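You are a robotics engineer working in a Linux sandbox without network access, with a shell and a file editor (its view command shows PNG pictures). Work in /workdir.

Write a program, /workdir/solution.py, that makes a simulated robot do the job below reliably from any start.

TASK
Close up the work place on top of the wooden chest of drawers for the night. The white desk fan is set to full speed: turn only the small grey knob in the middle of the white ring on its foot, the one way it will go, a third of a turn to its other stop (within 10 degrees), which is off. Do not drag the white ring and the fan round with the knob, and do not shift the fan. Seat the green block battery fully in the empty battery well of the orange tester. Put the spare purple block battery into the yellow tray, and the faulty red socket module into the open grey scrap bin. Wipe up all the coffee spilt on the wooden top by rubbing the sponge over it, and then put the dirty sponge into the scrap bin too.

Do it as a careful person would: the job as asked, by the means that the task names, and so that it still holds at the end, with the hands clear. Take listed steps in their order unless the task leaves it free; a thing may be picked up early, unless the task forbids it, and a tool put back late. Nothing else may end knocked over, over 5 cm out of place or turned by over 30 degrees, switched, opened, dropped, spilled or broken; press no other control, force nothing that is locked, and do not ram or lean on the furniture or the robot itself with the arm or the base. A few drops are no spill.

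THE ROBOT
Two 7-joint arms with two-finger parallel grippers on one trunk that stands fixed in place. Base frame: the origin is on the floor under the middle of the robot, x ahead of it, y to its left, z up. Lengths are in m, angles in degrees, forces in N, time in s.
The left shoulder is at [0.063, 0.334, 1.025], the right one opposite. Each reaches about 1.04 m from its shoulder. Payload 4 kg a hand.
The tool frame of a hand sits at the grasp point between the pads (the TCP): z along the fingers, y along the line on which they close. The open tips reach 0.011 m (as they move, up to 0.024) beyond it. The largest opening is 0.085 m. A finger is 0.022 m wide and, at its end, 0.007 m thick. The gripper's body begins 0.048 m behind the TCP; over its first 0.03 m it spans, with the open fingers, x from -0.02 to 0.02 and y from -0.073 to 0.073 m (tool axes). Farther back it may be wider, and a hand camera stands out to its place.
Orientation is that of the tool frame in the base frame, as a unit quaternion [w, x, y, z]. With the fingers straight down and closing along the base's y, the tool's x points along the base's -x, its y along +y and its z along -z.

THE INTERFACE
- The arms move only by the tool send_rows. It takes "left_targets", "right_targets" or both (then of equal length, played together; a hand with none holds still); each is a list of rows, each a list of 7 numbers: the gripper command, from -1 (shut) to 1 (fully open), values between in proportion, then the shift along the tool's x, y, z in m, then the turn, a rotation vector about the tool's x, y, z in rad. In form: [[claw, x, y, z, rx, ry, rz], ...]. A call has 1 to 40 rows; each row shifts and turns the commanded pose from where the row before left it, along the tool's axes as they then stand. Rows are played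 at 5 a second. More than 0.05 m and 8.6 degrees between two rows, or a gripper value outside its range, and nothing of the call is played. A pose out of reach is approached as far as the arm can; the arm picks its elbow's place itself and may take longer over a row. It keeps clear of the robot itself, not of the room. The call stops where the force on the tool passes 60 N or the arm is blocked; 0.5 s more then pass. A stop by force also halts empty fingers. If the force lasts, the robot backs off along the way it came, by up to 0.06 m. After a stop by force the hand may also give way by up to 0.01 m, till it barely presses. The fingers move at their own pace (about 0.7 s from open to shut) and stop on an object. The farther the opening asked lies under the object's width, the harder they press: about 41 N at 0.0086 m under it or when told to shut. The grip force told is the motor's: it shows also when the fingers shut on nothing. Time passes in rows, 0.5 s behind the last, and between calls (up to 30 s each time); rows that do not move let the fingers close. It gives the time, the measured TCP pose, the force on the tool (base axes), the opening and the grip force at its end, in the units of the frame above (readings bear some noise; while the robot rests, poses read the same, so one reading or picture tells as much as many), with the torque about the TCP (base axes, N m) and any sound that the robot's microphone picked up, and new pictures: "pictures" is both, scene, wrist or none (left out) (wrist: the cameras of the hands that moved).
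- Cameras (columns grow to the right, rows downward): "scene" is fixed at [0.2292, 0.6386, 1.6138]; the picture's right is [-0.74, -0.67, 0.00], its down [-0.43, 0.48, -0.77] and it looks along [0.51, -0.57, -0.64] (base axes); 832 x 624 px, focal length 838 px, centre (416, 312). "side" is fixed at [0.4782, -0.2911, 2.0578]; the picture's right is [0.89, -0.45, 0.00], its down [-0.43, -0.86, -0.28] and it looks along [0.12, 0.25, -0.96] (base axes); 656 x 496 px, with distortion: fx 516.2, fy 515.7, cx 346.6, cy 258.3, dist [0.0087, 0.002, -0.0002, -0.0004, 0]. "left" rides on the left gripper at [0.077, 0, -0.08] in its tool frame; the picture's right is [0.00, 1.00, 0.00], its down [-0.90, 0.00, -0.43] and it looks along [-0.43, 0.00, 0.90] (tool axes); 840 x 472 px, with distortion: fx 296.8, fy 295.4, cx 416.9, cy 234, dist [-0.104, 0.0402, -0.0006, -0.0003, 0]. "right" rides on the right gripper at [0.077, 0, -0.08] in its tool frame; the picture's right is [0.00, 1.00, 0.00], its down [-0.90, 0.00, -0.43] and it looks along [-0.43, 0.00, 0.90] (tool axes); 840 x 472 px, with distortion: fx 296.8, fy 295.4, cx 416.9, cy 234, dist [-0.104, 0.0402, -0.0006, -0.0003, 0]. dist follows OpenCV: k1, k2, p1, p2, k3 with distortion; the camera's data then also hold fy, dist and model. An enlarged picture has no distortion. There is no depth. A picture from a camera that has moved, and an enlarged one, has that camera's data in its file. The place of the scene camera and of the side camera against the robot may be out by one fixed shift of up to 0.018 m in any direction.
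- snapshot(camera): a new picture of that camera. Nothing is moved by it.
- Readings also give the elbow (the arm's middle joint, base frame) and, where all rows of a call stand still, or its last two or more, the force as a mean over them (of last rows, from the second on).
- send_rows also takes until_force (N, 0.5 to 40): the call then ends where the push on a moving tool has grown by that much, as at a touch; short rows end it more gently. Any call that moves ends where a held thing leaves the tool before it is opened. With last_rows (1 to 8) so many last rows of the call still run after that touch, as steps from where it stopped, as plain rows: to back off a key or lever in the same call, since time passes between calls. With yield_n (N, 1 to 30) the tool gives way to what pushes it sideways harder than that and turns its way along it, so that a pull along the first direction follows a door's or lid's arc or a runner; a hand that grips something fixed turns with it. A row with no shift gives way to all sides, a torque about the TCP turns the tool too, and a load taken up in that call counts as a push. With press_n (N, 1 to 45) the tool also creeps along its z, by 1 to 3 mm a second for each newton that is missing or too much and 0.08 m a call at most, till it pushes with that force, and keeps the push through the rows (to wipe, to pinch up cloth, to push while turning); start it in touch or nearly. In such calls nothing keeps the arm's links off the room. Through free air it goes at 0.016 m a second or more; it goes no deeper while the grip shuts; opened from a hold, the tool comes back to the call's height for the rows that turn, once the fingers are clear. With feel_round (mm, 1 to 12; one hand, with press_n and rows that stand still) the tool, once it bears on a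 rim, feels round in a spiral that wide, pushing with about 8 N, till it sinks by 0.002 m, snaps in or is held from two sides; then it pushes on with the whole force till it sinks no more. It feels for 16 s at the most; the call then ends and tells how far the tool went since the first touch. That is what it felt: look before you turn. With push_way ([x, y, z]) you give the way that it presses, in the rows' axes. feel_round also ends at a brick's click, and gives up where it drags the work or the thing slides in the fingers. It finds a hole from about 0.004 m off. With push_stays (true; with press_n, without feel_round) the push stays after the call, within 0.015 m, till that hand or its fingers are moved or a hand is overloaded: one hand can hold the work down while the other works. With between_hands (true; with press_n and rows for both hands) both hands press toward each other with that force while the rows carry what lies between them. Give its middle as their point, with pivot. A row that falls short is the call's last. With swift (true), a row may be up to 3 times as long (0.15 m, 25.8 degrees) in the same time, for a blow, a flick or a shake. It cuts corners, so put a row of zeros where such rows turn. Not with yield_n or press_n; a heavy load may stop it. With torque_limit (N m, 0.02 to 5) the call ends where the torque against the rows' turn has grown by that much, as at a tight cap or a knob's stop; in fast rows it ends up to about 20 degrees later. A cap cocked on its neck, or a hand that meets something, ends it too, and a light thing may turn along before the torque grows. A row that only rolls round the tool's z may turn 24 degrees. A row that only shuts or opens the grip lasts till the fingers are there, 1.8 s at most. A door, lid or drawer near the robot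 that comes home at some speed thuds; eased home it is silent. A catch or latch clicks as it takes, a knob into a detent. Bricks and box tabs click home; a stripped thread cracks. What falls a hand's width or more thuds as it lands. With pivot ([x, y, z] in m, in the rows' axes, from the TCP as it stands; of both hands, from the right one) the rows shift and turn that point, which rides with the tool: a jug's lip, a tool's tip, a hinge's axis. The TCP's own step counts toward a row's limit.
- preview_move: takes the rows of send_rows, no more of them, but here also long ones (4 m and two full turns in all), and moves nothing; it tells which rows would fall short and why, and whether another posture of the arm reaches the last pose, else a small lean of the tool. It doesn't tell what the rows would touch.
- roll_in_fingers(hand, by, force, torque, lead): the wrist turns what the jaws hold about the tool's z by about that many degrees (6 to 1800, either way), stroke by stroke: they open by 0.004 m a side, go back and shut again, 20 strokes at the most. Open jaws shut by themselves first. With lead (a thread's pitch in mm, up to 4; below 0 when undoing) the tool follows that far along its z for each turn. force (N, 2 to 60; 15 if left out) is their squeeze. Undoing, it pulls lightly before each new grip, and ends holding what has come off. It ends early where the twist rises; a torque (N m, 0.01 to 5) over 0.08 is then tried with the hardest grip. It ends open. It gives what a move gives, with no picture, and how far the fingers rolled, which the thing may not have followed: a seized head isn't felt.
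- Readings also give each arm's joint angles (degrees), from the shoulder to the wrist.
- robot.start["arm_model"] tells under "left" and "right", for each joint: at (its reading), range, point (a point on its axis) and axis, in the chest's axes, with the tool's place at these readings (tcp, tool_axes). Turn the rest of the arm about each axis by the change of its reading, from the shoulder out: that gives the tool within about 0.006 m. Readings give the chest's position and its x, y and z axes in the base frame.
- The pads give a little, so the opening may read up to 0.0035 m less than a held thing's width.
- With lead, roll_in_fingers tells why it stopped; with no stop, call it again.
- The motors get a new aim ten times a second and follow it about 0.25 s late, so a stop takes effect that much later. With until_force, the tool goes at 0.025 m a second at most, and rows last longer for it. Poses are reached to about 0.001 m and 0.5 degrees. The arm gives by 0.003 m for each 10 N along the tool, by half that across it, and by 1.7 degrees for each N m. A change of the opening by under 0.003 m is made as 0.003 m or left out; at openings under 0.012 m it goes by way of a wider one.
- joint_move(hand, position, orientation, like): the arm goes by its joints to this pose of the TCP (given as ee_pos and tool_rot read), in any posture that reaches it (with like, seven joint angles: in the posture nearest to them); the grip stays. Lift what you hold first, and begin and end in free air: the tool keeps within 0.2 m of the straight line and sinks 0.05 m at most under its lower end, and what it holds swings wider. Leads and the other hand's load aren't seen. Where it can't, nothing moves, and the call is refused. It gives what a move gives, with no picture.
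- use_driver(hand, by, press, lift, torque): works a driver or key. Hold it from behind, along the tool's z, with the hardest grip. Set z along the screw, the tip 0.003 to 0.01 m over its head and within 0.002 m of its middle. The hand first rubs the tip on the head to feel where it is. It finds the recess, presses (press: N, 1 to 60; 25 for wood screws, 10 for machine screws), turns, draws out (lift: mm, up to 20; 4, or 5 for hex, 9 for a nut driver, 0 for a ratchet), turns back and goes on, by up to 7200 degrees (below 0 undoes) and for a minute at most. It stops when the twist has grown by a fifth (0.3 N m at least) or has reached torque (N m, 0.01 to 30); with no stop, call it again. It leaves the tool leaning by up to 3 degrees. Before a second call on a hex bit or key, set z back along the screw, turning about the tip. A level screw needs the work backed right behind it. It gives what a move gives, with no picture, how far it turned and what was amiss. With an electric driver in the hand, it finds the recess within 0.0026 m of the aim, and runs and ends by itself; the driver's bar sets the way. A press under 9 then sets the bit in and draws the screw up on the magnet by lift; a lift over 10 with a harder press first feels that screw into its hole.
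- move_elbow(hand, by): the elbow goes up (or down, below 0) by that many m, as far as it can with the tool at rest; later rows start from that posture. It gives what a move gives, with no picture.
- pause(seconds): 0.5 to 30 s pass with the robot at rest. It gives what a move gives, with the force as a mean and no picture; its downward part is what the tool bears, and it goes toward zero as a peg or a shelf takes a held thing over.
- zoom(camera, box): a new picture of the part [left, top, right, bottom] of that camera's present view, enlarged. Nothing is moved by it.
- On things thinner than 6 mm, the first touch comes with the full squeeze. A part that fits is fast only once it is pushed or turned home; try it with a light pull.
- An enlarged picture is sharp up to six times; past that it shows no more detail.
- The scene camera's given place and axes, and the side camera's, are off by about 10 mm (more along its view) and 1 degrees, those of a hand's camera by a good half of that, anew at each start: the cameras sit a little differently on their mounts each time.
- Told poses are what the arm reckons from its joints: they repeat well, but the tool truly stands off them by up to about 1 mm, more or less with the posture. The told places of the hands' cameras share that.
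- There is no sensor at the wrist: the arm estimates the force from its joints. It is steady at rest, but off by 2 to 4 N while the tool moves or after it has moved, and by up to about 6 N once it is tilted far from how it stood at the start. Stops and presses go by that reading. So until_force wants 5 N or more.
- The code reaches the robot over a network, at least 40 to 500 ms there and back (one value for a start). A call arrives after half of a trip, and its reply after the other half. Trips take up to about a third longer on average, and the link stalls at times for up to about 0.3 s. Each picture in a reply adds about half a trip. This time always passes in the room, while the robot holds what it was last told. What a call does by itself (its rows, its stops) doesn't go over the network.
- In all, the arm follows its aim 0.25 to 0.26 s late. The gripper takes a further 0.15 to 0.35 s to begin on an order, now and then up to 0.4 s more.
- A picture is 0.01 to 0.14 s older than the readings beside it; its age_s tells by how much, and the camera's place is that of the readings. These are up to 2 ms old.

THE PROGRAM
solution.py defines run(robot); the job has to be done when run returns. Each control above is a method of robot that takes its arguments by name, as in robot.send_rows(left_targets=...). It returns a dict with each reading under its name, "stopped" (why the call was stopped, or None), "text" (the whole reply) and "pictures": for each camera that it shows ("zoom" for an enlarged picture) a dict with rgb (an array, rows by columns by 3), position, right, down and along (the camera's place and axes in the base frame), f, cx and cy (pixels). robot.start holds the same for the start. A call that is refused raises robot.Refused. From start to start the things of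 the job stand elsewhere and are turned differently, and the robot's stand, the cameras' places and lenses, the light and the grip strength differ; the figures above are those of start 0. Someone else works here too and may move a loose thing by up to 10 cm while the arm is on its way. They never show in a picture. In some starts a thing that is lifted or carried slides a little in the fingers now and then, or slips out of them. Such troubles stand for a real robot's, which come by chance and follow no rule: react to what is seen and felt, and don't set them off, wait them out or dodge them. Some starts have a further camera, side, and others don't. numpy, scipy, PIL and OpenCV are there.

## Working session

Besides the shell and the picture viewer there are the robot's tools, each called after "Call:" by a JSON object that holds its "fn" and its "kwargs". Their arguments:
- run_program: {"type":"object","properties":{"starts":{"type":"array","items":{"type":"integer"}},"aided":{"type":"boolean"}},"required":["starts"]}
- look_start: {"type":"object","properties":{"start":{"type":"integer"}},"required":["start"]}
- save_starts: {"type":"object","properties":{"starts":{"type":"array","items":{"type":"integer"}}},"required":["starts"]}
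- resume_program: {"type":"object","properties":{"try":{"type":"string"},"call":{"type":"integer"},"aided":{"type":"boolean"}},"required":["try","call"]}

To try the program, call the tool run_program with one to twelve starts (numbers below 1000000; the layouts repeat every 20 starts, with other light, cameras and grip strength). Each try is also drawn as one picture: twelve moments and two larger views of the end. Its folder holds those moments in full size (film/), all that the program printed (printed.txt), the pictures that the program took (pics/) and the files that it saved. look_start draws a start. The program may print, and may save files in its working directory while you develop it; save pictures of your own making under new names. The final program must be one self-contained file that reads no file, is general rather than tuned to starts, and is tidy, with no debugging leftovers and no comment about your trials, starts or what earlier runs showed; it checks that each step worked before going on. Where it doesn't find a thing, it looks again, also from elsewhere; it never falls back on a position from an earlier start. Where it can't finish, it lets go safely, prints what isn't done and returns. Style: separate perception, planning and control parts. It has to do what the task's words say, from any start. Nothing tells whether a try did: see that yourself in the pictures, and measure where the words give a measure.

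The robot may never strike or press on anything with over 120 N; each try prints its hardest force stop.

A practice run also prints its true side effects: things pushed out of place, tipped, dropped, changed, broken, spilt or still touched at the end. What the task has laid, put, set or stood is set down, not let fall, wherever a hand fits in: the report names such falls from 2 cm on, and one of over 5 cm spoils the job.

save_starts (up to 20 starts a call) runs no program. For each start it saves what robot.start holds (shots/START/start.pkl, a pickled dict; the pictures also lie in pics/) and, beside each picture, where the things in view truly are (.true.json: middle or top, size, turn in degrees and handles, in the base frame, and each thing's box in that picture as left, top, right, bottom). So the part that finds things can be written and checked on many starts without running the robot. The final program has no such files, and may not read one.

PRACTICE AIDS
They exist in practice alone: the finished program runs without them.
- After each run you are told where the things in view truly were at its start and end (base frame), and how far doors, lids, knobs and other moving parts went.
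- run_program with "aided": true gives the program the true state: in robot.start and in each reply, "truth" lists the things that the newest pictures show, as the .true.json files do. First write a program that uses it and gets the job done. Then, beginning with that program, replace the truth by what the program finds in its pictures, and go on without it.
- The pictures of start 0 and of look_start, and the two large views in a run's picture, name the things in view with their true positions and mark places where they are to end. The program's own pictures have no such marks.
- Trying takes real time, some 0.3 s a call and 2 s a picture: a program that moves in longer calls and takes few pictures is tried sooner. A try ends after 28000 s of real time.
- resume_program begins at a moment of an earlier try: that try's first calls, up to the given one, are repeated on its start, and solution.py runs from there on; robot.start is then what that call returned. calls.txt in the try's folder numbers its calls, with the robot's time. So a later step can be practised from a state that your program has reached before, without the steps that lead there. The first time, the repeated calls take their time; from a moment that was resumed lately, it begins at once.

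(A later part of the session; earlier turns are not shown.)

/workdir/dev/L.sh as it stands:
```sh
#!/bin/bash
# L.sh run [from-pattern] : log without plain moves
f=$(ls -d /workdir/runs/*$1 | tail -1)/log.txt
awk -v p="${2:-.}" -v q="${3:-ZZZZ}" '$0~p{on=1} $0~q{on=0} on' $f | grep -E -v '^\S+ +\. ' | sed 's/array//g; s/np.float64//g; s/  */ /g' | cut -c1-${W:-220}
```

Call:
{"fn": "run_program", "kwargs": {"starts": [122,124,125,126,128,129,131,132], "aided": true}}

```text
start 122: the program ran to its end; ended at 745 s after 453 calls; force stops 0; side effects: screw tray was pushed out of place; picture: runs/046_start122/film.png
truly, at the start (base frame, m): desk fan speed dial middle [0.747, -0.413, 0.887], turned to 120.0 degrees (shut 0.0, open 120.0); block battery middle [0.617, -0.373, 0.848], turned -159.0 degrees; battery well top [0.731, -0.115, 0.86], turned 180.0 degrees; block battery middle [0.778, -0.237, 0.848], turned -23.0 degrees; parts tray middle [0.89, -0.07, 0.848], turned -90.0 degrees; socket module middle [0.612, 0.055, 0.849], turned -114.0 degrees; scrap bin middle [0.916, 0.137, 0.902], turned 4.0 degrees; sponge middle [0.629, 0.271, 0.856]
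truly, at the end (base frame, m): desk fan speed dial middle [0.747, -0.413, 0.887], turned to 120.0 degrees (shut 0.0, open 120.0); block battery middle [0.727, -0.115, 0.868], turned -180.0 degrees; battery well top [0.728, -0.116, 0.86], turned 179.0 degrees; block battery middle [0.806, 0.0, 0.85], turned -131.0 degrees; parts tray middle [0.819, -0.035, 0.848], turned -101.0 degrees; socket module middle [0.962, 0.117, 0.853], turned -170.0 degrees; scrap bin middle [0.916, 0.14, 0.902], turned 3.0 degrees; sponge middle [0.928, 0.152, 0.868]; desk fan vanes middle [0.775, -0.421, 1.105], turned to 3204728.5 degrees (shut 0.0, open 180.0); kitchen scale tare button middle [0.634, 0.415, 0.859], slid to -0.0 (shut 0.0, open 0.002); kitchen scale middle [0.72, 0.47, 0.849], turned -90.0 degrees; desk fan middle [0.815, -0.431, 1.039], turned -105.0 degrees; tester switch middle [0.671, -0.074, 0.881], slid to 0.0 (shut 0.0, open 0.016)
truly, parts that move: desk fan speed dial turns from 0 (shut) to 120 (open) degrees: 120 at the start, 120 to 120 on the way, 120 at the end; desk fan vanes turns from 0 (shut) to 180 (open) degrees: 108693 at the start, 108693 to 3.20473e+06 on the way, 3.20473e+06 at the end; tester switch slides from 0 (shut) to 16 (open) mm: 0 at the start, 0 to 0 on the way, 0 at the end; kitchen scale tare button slides from 0 (shut) to 2 (open) mm: -0 at the start, -0 to -0 on the way, -0 at the end; top left drawer unit drawer slides from 0 (shut) to 353 (open) mm: 0 at the start, 0 to 0 on the way, 0 at the end; silver terminal screw turns from 0 (shut) to 720 (open) degrees: 0 at the start, 0 to 0 on the way, 0 at the end; brass terminal screw turns from 0 (shut) to 720 (open) degrees: 0 at the start, 0 to 0 on the way, 0 at the end; top right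 drawer unit drawer slides from 0 (shut) to 353 (open) mm: 0 at the start, 0 to 0 on the way, 0 at the end
Not done store_spare Trouble('the purple battery was not found')

start 124: the program ran to its end; ended at 400 s after 292 calls; force stops 0; side effects: red module was dropped, not set down; socket module was let fall 15 cm into its place; picture: runs/046_start124/film.png
truly, at the start (base frame, m): desk fan speed dial middle [0.697, -0.413, 0.887], turned to 120.0 degrees (shut 0.0, open 120.0); block battery middle [0.582, -0.229, 0.848], turned 175.0 degrees; battery well top [0.681, -0.115, 0.86], turned 180.0 degrees; block battery middle [0.661, -0.205, 0.848], turned 170.0 degrees; parts tray middle [0.84, -0.07, 0.848], turned -90.0 degrees; socket module middle [0.68, 0.028, 0.849], turned -158.0 degrees; scrap bin middle [0.865, 0.145, 0.902], turned -98.0 degrees; sponge middle [0.58, 0.284, 0.856]; kitchen scale tare button middle [0.584, 0.415, 0.859], slid to -0.0 (shut 0.0, open 0.002); tester switch middle [0.624, -0.074, 0.881], slid to 0.0 (shut 0.0, open 0.016)
truly, at the end (base frame, m): desk fan speed dial middle [0.697, -0.413, 0.887], turned to 120.0 degrees (shut 0.0, open 120.0); block battery middle [0.677, -0.116, 0.868], turned 180.0 degrees; battery well top [0.678, -0.116, 0.86], turned 179.0 degrees; block battery middle [0.857, -0.065, 0.855], turned 109.0 degrees; parts tray middle [0.841, -0.07, 0.848], turned -89.0 degrees; socket module middle [0.846, 0.153, 0.853], turned 139.0 degrees; scrap bin middle [0.865, 0.145, 0.902], turned -98.0 degrees; sponge middle [0.891, 0.132, 0.87]; desk fan vanes middle [0.724, -0.421, 1.105], turned to 1756441.8 degrees (shut 0.0, open 180.0); kitchen scale tare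 button middle [0.584, 0.415, 0.859], slid to -0.0 (shut 0.0, open 0.002); desk fan middle [0.765, -0.432, 1.039], turned -105.0 degrees; kitchen scale middle [0.67, 0.47, 0.849], turned -90.0 degrees; tester switch middle [0.621, -0.074, 0.881], slid to 0.0 (shut 0.0, open 0.016); continuity tester middle [0.647, -0.091, 0.861], turned 179.0 degrees
truly, parts that move: desk fan speed dial turns from 0 (shut) to 120 (open) degrees: 120 at the start, 120 to 120 on the way, 120 at the end; kitchen scale tare button slides from 0 (shut) to 2 (open) mm: -0 at the start, -0 to -0 on the way, -0 at the end; tester switch slides from 0 (shut) to 16 (open) mm: 0 at the start, 0 to 0 on the way, 0 at the end; desk fan vanes turns from 0 (shut) to 180 (open) degrees: 108187 at the start, 108187 to 1.75644e+06 on the way, 1.75644e+06 at the end; top left drawer unit drawer slides from 0 (shut) to 353 (open) mm: 0 at the start, 0 to 0 on the way, 0 at the end; brass terminal screw turns from 0 (shut) to 720 (open) degrees: 0 at the start, 0 to 0 on the way, 0 at the end; silver terminal screw turns from 0 (shut) to 720 (open) degrees: 0 at the start, 0 to 0 on the way, 0 at the end; top right drawer unit drawer slides from 0 (shut) to 353 (open) mm: 0 at the start, 0 to 0 on the way, 0 at the end

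start 125: the program ran to its end; ended at 481 s after 323 calls; force stops 0; side effects: none; picture: runs/046_start125/film.png
truly, at the start (base frame, m): desk fan speed dial middle [0.697, -0.363, 0.887], turned to 120.0 degrees (shut 0.0, open 120.0); block battery middle [0.589, -0.164, 0.848], turned -137.0 degrees; battery well top [0.681, -0.065, 0.86], turned 180.0 degrees; block battery middle [0.588, -0.263, 0.848], turned 76.0 degrees; parts tray middle [0.84, -0.02, 0.848], turned -90.0 degrees; socket module middle [0.622, 0.082, 0.849], turned -177.0 degrees; scrap bin middle [0.85, 0.251, 0.902], turned -25.0 degrees; sponge middle [0.661, 0.304, 0.856]; tester switch middle [0.624, -0.024, 0.881], slid to 0.0 (shut 0.0, open 0.016)
truly, at the end (base frame, m): desk fan speed dial middle [0.697, -0.363, 0.887], turned to 120.0 degrees (shut 0.0, open 120.0); block battery middle [0.678, -0.066, 0.868], turned 179.0 degrees; battery well top [0.679, -0.065, 0.86], turned 179.0 degrees; block battery middle [0.827, -0.052, 0.85], turned -28.0 degrees; parts tray middle [0.84, -0.02, 0.848], turned -90.0 degrees; socket module middle [0.889, 0.247, 0.853], turned -147.0 degrees; scrap bin middle [0.85, 0.251, 0.902], turned -25.0 degrees; sponge middle [0.827, 0.231, 0.868]; desk fan vanes middle [0.724, -0.371, 1.105], turned to 2096642.3 degrees (shut 0.0, open 180.0); kitchen scale tare button middle [0.584, 0.465, 0.859], slid to -0.0 (shut 0.0, open 0.002); desk fan middle [0.765, -0.382, 1.039], turned -105.0 degrees; kitchen scale middle [0.67, 0.52, 0.849], turned -90.0 degrees
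truly, parts that move: desk fan speed dial turns from 0 (shut) to 120 (open) degrees: 120 at the start, 120 to 120 on the way, 120 at the end; tester switch slides from 0 (shut) to 16 (open) mm: 0 at the start, 0 to 0 on the way, 0 at the end; desk fan vanes turns from 0 (shut) to 180 (open) degrees: 110040 at the start, 110040 to 2.09664e+06 on the way, 2.09664e+06 at the end; kitchen scale tare button slides from 0 (shut) to 2 (open) mm: -0 at the start, -0 to -0 on the way, -0 at the end; brass terminal screw turns from 0 (shut) to 720 (open) degrees: 0 at the start, 0 to 0 on the way, 0 at the end; silver terminal screw turns from 0 (shut) to 720 (open) degrees: 0 at the start, 0 to 0 on the way, 0 at the end; top right drawer unit drawer slides from 0 (shut) to 353 (open) mm: 0 at the start, 0 to 0 on the way, 0 at the end

start 126: the program ran to its end; ended at 535 s after 425 calls; force stops 0; side effects: none; picture: runs/046_start126/film.png
truly, at the start (base frame, m): desk fan speed dial middle [0.747, -0.413, 0.887], turned to 120.0 degrees (shut 0.0, open 120.0); block battery middle [0.615, -0.35, 0.848], turned 5.0 degrees; battery well top [0.731, -0.115, 0.86], turned 180.0 degrees; block battery middle [0.609, -0.237, 0.848], turned -55.0 degrees; parts tray middle [0.89, -0.07, 0.848], turned -90.0 degrees; socket module middle [0.758, -0.201, 0.849], turned 77.0 degrees; scrap bin middle [0.956, 0.163, 0.902], turned 177.0 degrees; sponge middle [0.664, 0.292, 0.856]
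truly, at the end (base frame, m): desk fan speed dial middle [0.747, -0.413, 0.887], turned to 120.0 degrees (shut 0.0, open 120.0); block battery middle [0.727, -0.116, 0.868], turned 180.0 degrees; battery well top [0.727, -0.116, 0.86], turned 179.0 degrees; block battery middle [0.88, -0.095, 0.855], turned 5.0 degrees; parts tray middle [0.894, -0.071, 0.848], turned -91.0 degrees; socket module middle [0.927, 0.193, 0.854], turned 176.0 degrees; scrap bin middle [0.956, 0.163, 0.902], turned 177.0 degrees; sponge middle [0.971, 0.183, 0.891]; desk fan vanes middle [0.774, -0.421, 1.105], turned to 2321552.4 degrees (shut 0.0, open 180.0); kitchen scale tare button middle [0.634, 0.415, 0.859], slid to -0.0 (shut 0.0, open 0.002); kitchen scale middle [0.72, 0.47, 0.849], turned -90.0 degrees; desk fan middle [0.815, -0.432, 1.039], turned -105.0 degrees; tester switch middle [0.671, -0.074, 0.881], slid to 0.0 (shut 0.0, open 0.016)
truly, parts that move: desk fan speed dial turns from 0 (shut) to 120 (open) degrees: 120 at the start, 120 to 120 on the way, 120 at the end; desk fan vanes turns from 0 (shut) to 180 (open) degrees: 107261 at the start, 107261 to 2.32155e+06 on the way, 2.32155e+06 at the end; tester switch slides from 0 (shut) to 16 (open) mm: 0 at the start, 0 to 0 on the way, 0 at the end; kitchen scale tare button slides from 0 (shut) to 2 (open) mm: -0 at the start, -0 to -0 on the way, -0 at the end; top left drawer unit drawer slides from 0 (shut) to 353 (open) mm: 0 at the start, 0 to 0 on the way, 0 at the end; top right drawer unit drawer slides from 0 (shut) to 353 (open) mm: 0 at the start, 0 to 0 on the way, 0 at the end; silver terminal screw turns from 0 (shut) to 720 (open) degrees: 0 at the start, 0 to 0 on the way, 0 at the end; brass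 terminal screw turns from 0 (shut) to 720 (open) degrees: 0 at the start, 0 to 0 on the way, 0 at the end

start 128: the program ran to its end; ended at 438 s after 295 calls; force stops 0; side effects: none; picture: runs/046_start128/film.png
truly, at the start (base frame, m): desk fan speed dial middle [0.697, -0.413, 0.887], turned to 120.0 degrees (shut 0.0, open 120.0); block battery middle [0.656, -0.235, 0.848], turned -17.0 degrees; battery well top [0.681, -0.115, 0.86], turned 180.0 degrees; block battery middle [0.783, -0.223, 0.848], turned 128.0 degrees; parts tray middle [0.84, -0.07, 0.848], turned -90.0 degrees; socket module middle [0.743, -0.136, 0.849], turned 81.0 degrees; scrap bin middle [0.868, 0.157, 0.902], turned -81.0 degrees; sponge middle [0.619, 0.32, 0.856]; tester switch middle [0.624, -0.074, 0.881], slid to 0.0 (shut 0.0, open 0.016); desk fan vanes middle [0.724, -0.421, 1.105], turned to 47638.4 degrees (shut 0.0, open 180.0); continuity tester middle [0.65, -0.09, 0.861], turned 180.0 degrees
truly, at the end (base frame, m): desk fan speed dial middle [0.697, -0.413, 0.887], turned to 120.0 degrees (shut 0.0, open 120.0); block battery middle [0.679, -0.116, 0.868], turned 180.0 degrees; battery well top [0.679, -0.116, 0.86], turned 179.0 degrees; block battery middle [0.852, -0.078, 0.852], turned 140.0 degrees; parts tray middle [0.848, -0.074, 0.848], turned -86.0 degrees; socket module middle [0.88, 0.137, 0.853], turned 54.0 degrees; scrap bin middle [0.868, 0.157, 0.902], turned -81.0 degrees; sponge middle [0.901, 0.162, 0.875]; desk fan vanes middle [0.724, -0.421, 1.105], turned to 1890170.1 degrees (shut 0.0, open 180.0); kitchen scale tare button middle [0.584, 0.415, 0.859], slid to -0.0 (shut 0.0, open 0.002);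 desk fan middle [0.765, -0.432, 1.039], turned -105.0 degrees; kitchen scale middle [0.67, 0.47, 0.849], turned -90.0 degrees; tester switch middle [0.623, -0.074, 0.881], slid to 0.0 (shut 0.0, open 0.016); continuity tester middle [0.648, -0.09, 0.861], turned 179.0 degrees
truly, parts that move: desk fan speed dial turns from 0 (shut) to 120 (open) degrees: 120 at the start, 120 to 120 on the way, 120 at the end; tester switch slides from 0 (shut) to 16 (open) mm: 0 at the start, 0 to 0 on the way, 0 at the end; desk fan vanes turns from 0 (shut) to 180 (open) degrees: 47638.4 at the start, 47638.4 to 1.89017e+06 on the way, 1.89017e+06 at the end; kitchen scale tare button slides from 0 (shut) to 2 (open) mm: -0 at the start, -0 to -0 on the way, -0 at the end; top left drawer unit drawer slides from 0 (shut) to 353 (open) mm: 0 at the start, 0 to 0 on the way, 0 at the end; brass terminal screw turns from 0 (shut) to 720 (open) degrees: 0 at the start, 0 to 0 on the way, 0 at the end; silver terminal screw turns from 0 (shut) to 720 (open) degrees: 0 at the start, 0 to 0 on the way, 0 at the end; top right drawer unit drawer slides from 0 (shut) to 353 (open) mm: 0 at the start, 0 to 0 on the way, 0 at the end

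start 129: the program ran to its end; ended at 390 s after 271 calls; force stops 0; side effects: none; picture: runs/046_start129/film.png
truly, at the start (base frame, m): desk fan speed dial middle [0.697, -0.363, 0.887], turned to 120.0 degrees (shut 0.0, open 120.0); block battery middle [0.639, -0.133, 0.848], turned 117.0 degrees; battery well top [0.681, -0.065, 0.86], turned 180.0 degrees; block battery middle [0.762, -0.178, 0.848], turned 24.0 degrees; parts tray middle [0.84, -0.02, 0.848], turned -90.0 degrees; socket module middle [0.575, 0.092, 0.849], turned -80.0 degrees; scrap bin middle [0.828, 0.271, 0.902], turned -176.0 degrees; sponge middle [0.604, 0.285, 0.856]
truly, at the end (base frame, m): desk fan speed dial middle [0.697, -0.363, 0.887], turned to 120.0 degrees (shut 0.0, open 120.0); block battery middle [0.678, -0.067, 0.868], turned 180.0 degrees; battery well top [0.678, -0.066, 0.86], turned 179.0 degrees; block battery middle [0.83, -0.021, 0.855], turned 98.0 degrees; parts tray middle [0.84, -0.02, 0.848], turned -90.0 degrees; socket module middle [0.861, 0.228, 0.853], turned -45.0 degrees; scrap bin middle [0.828, 0.271, 0.902], turned -176.0 degrees; sponge middle [0.832, 0.292, 0.86]; desk fan vanes middle [0.724, -0.371, 1.105], turned to 1714735.7 degrees (shut 0.0, open 180.0); kitchen scale tare button middle [0.584, 0.465, 0.859], slid to -0.0 (shut 0.0, open 0.002); desk fan middle [0.765, -0.382, 1.039], turned -105.0 degrees; kitchen scale middle [0.67, 0.52, 0.849], turned -90.0 degrees
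truly, parts that move: desk fan speed dial turns from 0 (shut) to 120 (open) degrees: 120 at the start, 120 to 120 on the way, 120 at the end; desk fan vanes turns from 0 (shut) to 180 (open) degrees: 109788 at the start, 109788 to 1.71474e+06 on the way, 1.71474e+06 at the end; kitchen scale tare button slides from 0 (shut) to 2 (open) mm: -0 at the start, -0 to -0 on the way, -0 at the end; tester switch slides from 0 (shut) to 16 (open) mm: 0 at the start, 0 to 0 on the way, 0 at the end; silver terminal screw turns from 0 (shut) to 720 (open) degrees: 0 at the start, 0 to 0 on the way, 0 at the end; brass terminal screw turns from 0 (shut) to 720 (open) degrees: 0 at the start, 0 to 0 on the way, 0 at the end; top left drawer unit drawer slides from 0 (shut) to 353 (open) mm: 0 at the start, 0 to 0 on the way, 0 at the end; top right drawer unit drawer slides from 0 (shut) to 353 (open) mm: 0 at the start, 0 to 0 on the way, 0 at the end

start 131: the program ran to its end; ended at 475 s after 302 calls; force stops 0; side effects: red module was dropped, not set down; socket module was let fall 16 cm into its place; sponge was let fall 2 cm into its place; picture: runs/046_start131/film.png
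truly, at the start (base frame, m): desk fan speed dial middle [0.697, -0.413, 0.887], turned to 120.0 degrees (shut 0.0, open 120.0); block battery middle [0.634, 0.004, 0.848], turned 103.0 degrees; battery well top [0.681, -0.115, 0.86], turned 180.0 degrees; block battery middle [0.594, -0.37, 0.848], turned 77.0 degrees; parts tray middle [0.84, -0.07, 0.848], turned -90.0 degrees; socket module middle [0.58, -0.002, 0.849], turned -125.0 degrees; scrap bin middle [0.88, 0.132, 0.902], turned 174.0 degrees; sponge middle [0.652, 0.239, 0.856]; tester switch middle [0.624, -0.074, 0.881], slid to 0.0 (shut 0.0, open 0.016)
truly, at the end (base frame, m): desk fan speed dial middle [0.697, -0.413, 0.887], turned to 120.0 degrees (shut 0.0, open 120.0); block battery middle [0.677, -0.115, 0.868], turned 179.0 degrees; battery well top [0.677, -0.116, 0.86], turned 179.0 degrees; block battery middle [0.849, -0.099, 0.85], turned -159.0 degrees; parts tray middle [0.84, -0.07, 0.848], turned -90.0 degrees; socket module middle [0.864, 0.068, 0.854], turned 92.0 degrees; scrap bin middle [0.88, 0.132, 0.902], turned 174.0 degrees; sponge middle [0.899, 0.142, 0.86]; desk fan vanes middle [0.724, -0.421, 1.105], turned to 2044772.3 degrees (shut 0.0, open 180.0); kitchen scale tare button middle [0.584, 0.415, 0.859], slid to -0.0 (shut 0.0, open 0.002); desk fan middle [0.765, -0.432, 1.039], turned -105.0 degrees; kitchen scale middle [0.67, 0.47, 0.849], turned -90.0 degrees; tester switch middle [0.621, -0.074, 0.881], slid to 0.0 (shut 0.0, open 0.016); continuity tester middle [0.647, -0.091, 0.861], turned 179.0 degrees
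truly, parts that move: desk fan speed dial turns from 0 (shut) to 120 (open) degrees: 120 at the start, 120 to 120 on the way, 120 at the end; tester switch slides from 0 (shut) to 16 (open) mm: 0 at the start, 0 to 0 on the way, 0 at the end; desk fan vanes turns from 0 (shut) to 180 (open) degrees: 81816.4 at the start, 81816.4 to 2.04477e+06 on the way, 2.04477e+06 at the end; kitchen scale tare button slides from 0 (shut) to 2 (open) mm: -0 at the start, -0 to -0 on the way, -0 at the end; top left drawer unit drawer slides from 0 (shut) to 353 (open) mm: 0 at the start, 0 to 0 on the way, 0 at the end; silver terminal screw turns from 0 (shut) to 720 (open) degrees: 0 at the start, 0 to 0 on the way, 0 at the end; brass terminal screw turns from 0 (shut) to 720 (open) degrees: 0 at the start, 0 to 0 on the way, 0 at the end; top right drawer unit drawer slides from 0 (shut) to 353 (open) mm: 0 at the start, 0 to 0 on the way, 0 at the end

start 132: the program ran to its end; ended at 563 s after 406 calls; force stops 0; side effects: none; picture: runs/046_start132/film.png
truly, at the start (base frame, m): desk fan speed dial middle [0.697, -0.463, 0.887], turned to 120.0 degrees (shut 0.0, open 120.0); block battery middle [0.562, -0.367, 0.848], turned -15.0 degrees; battery well top [0.681, -0.165, 0.86], turned 180.0 degrees; block battery middle [0.676, -0.258, 0.848], turned 154.0 degrees; parts tray middle [0.84, -0.12, 0.848], turned -90.0 degrees; socket module middle [0.76, -0.059, 0.849], turned 53.0 degrees; scrap bin middle [0.92, 0.144, 0.902], turned 0.0 degrees; sponge middle [0.669, 0.204, 0.856]; tester switch middle [0.624, -0.124, 0.881], slid to 0.0 (shut 0.0, open 0.016)
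truly, at the end (base frame, m): desk fan speed dial middle [0.697, -0.463, 0.887], turned to 120.0 degrees (shut 0.0, open 120.0); block battery middle [0.678, -0.165, 0.868], turned -180.0 degrees; battery well top [0.678, -0.166, 0.86], turned 179.0 degrees; block battery middle [0.845, -0.151, 0.855], turned 19.0 degrees; parts tray middle [0.84, -0.12, 0.848], turned -90.0 degrees; socket module middle [0.962, 0.121, 0.853], turned -177.0 degrees; scrap bin middle [0.92, 0.144, 0.902], turned 0.0 degrees; sponge middle [0.935, 0.166, 0.891]; desk fan vanes middle [0.724, -0.471, 1.105], turned to 2439824.5 degrees (shut 0.0, open 180.0); kitchen scale tare button middle [0.584, 0.365, 0.859], slid to -0.0 (shut 0.0, open 0.002); kitchen scale middle [0.67, 0.42, 0.849], turned -90.0 degrees; desk fan middle [0.764, -0.482, 1.039], turned -105.0 degrees; tester switch middle [0.622, -0.124, 0.881], slid to 0.0 (shut 0.0, open 0.016); continuity tester middle [0.648, -0.14, 0.861], turned 179.0 degrees
truly, parts that move: desk fan speed dial turns from 0 (shut) to 120 (open) degrees: 120 at the start, 120 to 120 on the way, 120 at the end; tester switch slides from 0 (shut) to 16 (open) mm: 0 at the start, 0 to 0 on the way, 0 at the end; desk fan vanes turns from 0 (shut) to 180 (open) degrees: 107766 at the start, 107766 to 2.43982e+06 on the way, 2.43982e+06 at the end; kitchen scale tare button slides from 0 (shut) to 2 (open) mm: -0 at the start, -0 to -0 on the way, -0 at the end; top left drawer unit drawer slides from 0 (shut) to 353 (open) mm: 0 at the start, 0 to 0 on the way, 0 at the end; brass terminal screw turns from 0 (shut) to 720 (open) degrees: 0 at the start, 0 to 0 on the way, 0 at the end; silver terminal screw turns from 0 (shut) to 720 (open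) degrees: 0 at the start, 0 to 0 on the way, 0 at the end; top right drawer unit drawer slides from 0 (shut) to 353 (open) mm: 0 at the start, 0 to 0 on the way, 0 at the end
```

```bash
cd /workdir; W=150 dev/L.sh 046_start122 | sed -n '/===== store_spare/,/===== scrap_module/p' | head -120
```

```text
[162|101] ===== store_spare
[162|101] plan purple battery IntoTray right w26 p45 sk0 L45 c13 f0 at [ 0.893 -0.101 0.872]
[167|105] relocate purple battery 1.0 (([-0. , -2.1, 0. ]), ([ 0. , 0. , -0.4]))
[167|105] seen purple battery ('err', ([-1.3, 0.3, 0.6]), 0.8, 'tilt', 0)
[170|107] relocate purple battery 0.9 (([ 0.5, -0.2, 0. ]), ([ 0. , 0. , -0.7]))
[170|107] seen purple battery ('err', ([-1.4, 0.3, 0.6]), 0.1, 'tilt', 0)
[173|109] relocate purple battery 0.9 (([0.1, 0.7, 0. ]), ([ 0., 0., -2.]))
[173|109] seen purple battery ('err', ([-1.4, 0.6, 0.6]), 0.5, 'tilt', 0)
[185|115] DROP purple battery [ 0.8598 -0.1273 0.9449]
[185|116] SLIP purple battery {'centre': [0.868, -0.038, 0.854], 'yaw': -120.0, 'tilt': 165, 'foot_top_z': [0.842, 0.865]}
[190|120] search purple battery 1 ('err', ([-3.5, -2.3, -5.4]), 2.0, 'tilt', 165)
[196|124] search purple battery 2 ('err', ([-3.2, -0.9, -2.4]), 1.4, 'tilt', 165)
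[196|125] relocate purple battery 4.2 (([ 0.8, -0.1, 0. ]), ([ 0., 0., -5.]))
[196|125] seen purple battery False
[201|128] search purple battery 1 ('err', ([-2.7, 0. , 2.1]), 4.8, 'tilt', 165)
[205|131] search purple battery 2 ('err', ([-3.4, -0.4, -2.4]), -1.0, 'tilt', 165)
[205|131] plan purple battery NONE
[205|131] DRAG ('left', ([ 0.6338, -0.1072, -0.766 ]), ([ 0.8594, -0.0347, 0.8866]), ([0.7828, 0.0296, 0.8866])) ('err', ([-3.4, -0.4, -2.4]), -1.0, '
[236|144] search purple battery 1 ('err', ([-0.1, 1.2, -1.4]), -0.9, 'tilt', 180)
[241|148] search purple battery 2 False
[246|151] search purple battery 3 False
[252|155] search purple battery 4 False
[256|158] search purple battery 5 False
[261|162] search purple battery 6 False
[268|167] search purple battery 7 False
[273|171] search purple battery 8 False
[280|175] search purple battery 9 False
[283|178] search purple battery 10 False
[291|183] search purple battery 11 False
[297|188] search purple battery 12 False
[304|192] search purple battery 13 False
[304|192] TROUBLE the purple battery was not found
[313|197] search purple battery 1 ('err', ([-2.6, -2.6, -1.4]), -2.6, 'tilt', 180)
[316|200] search purple battery 2 False
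[320|203] search purple battery 3 False
[323|206] search purple battery 4 False
[327|209] search purple battery 5 False
[335|213] search purple battery 6 False
[340|217] search purple battery 7 False
[348|222] search purple battery 8 False
[355|226] search purple battery 9 False
[359|229] search purple battery 10 False
[366|234] search purple battery 11 False
[373|239] search purple battery 12 False
[378|242] search purple battery 13 False
[378|242] TROUBLE the purple battery was not found
[383|245] search purple battery 1 False
[389|250] search purple battery 2 False
[393|253] search purple battery 3 False
[396|256] search purple battery 4 False
[403|259] search purple battery 5 False
[410|264] search purple battery 6 False
[414|267] search purple battery 7 False
[420|271] search purple battery 8 False
[425|274] search purple battery 9 False
[434|280] search purple battery 10 False
[443|287] search purple battery 11 False
[449|290] search purple battery 12 False
[449|290] TROUBLE the purple battery was not found
[449|290] ===== scrap_module
```

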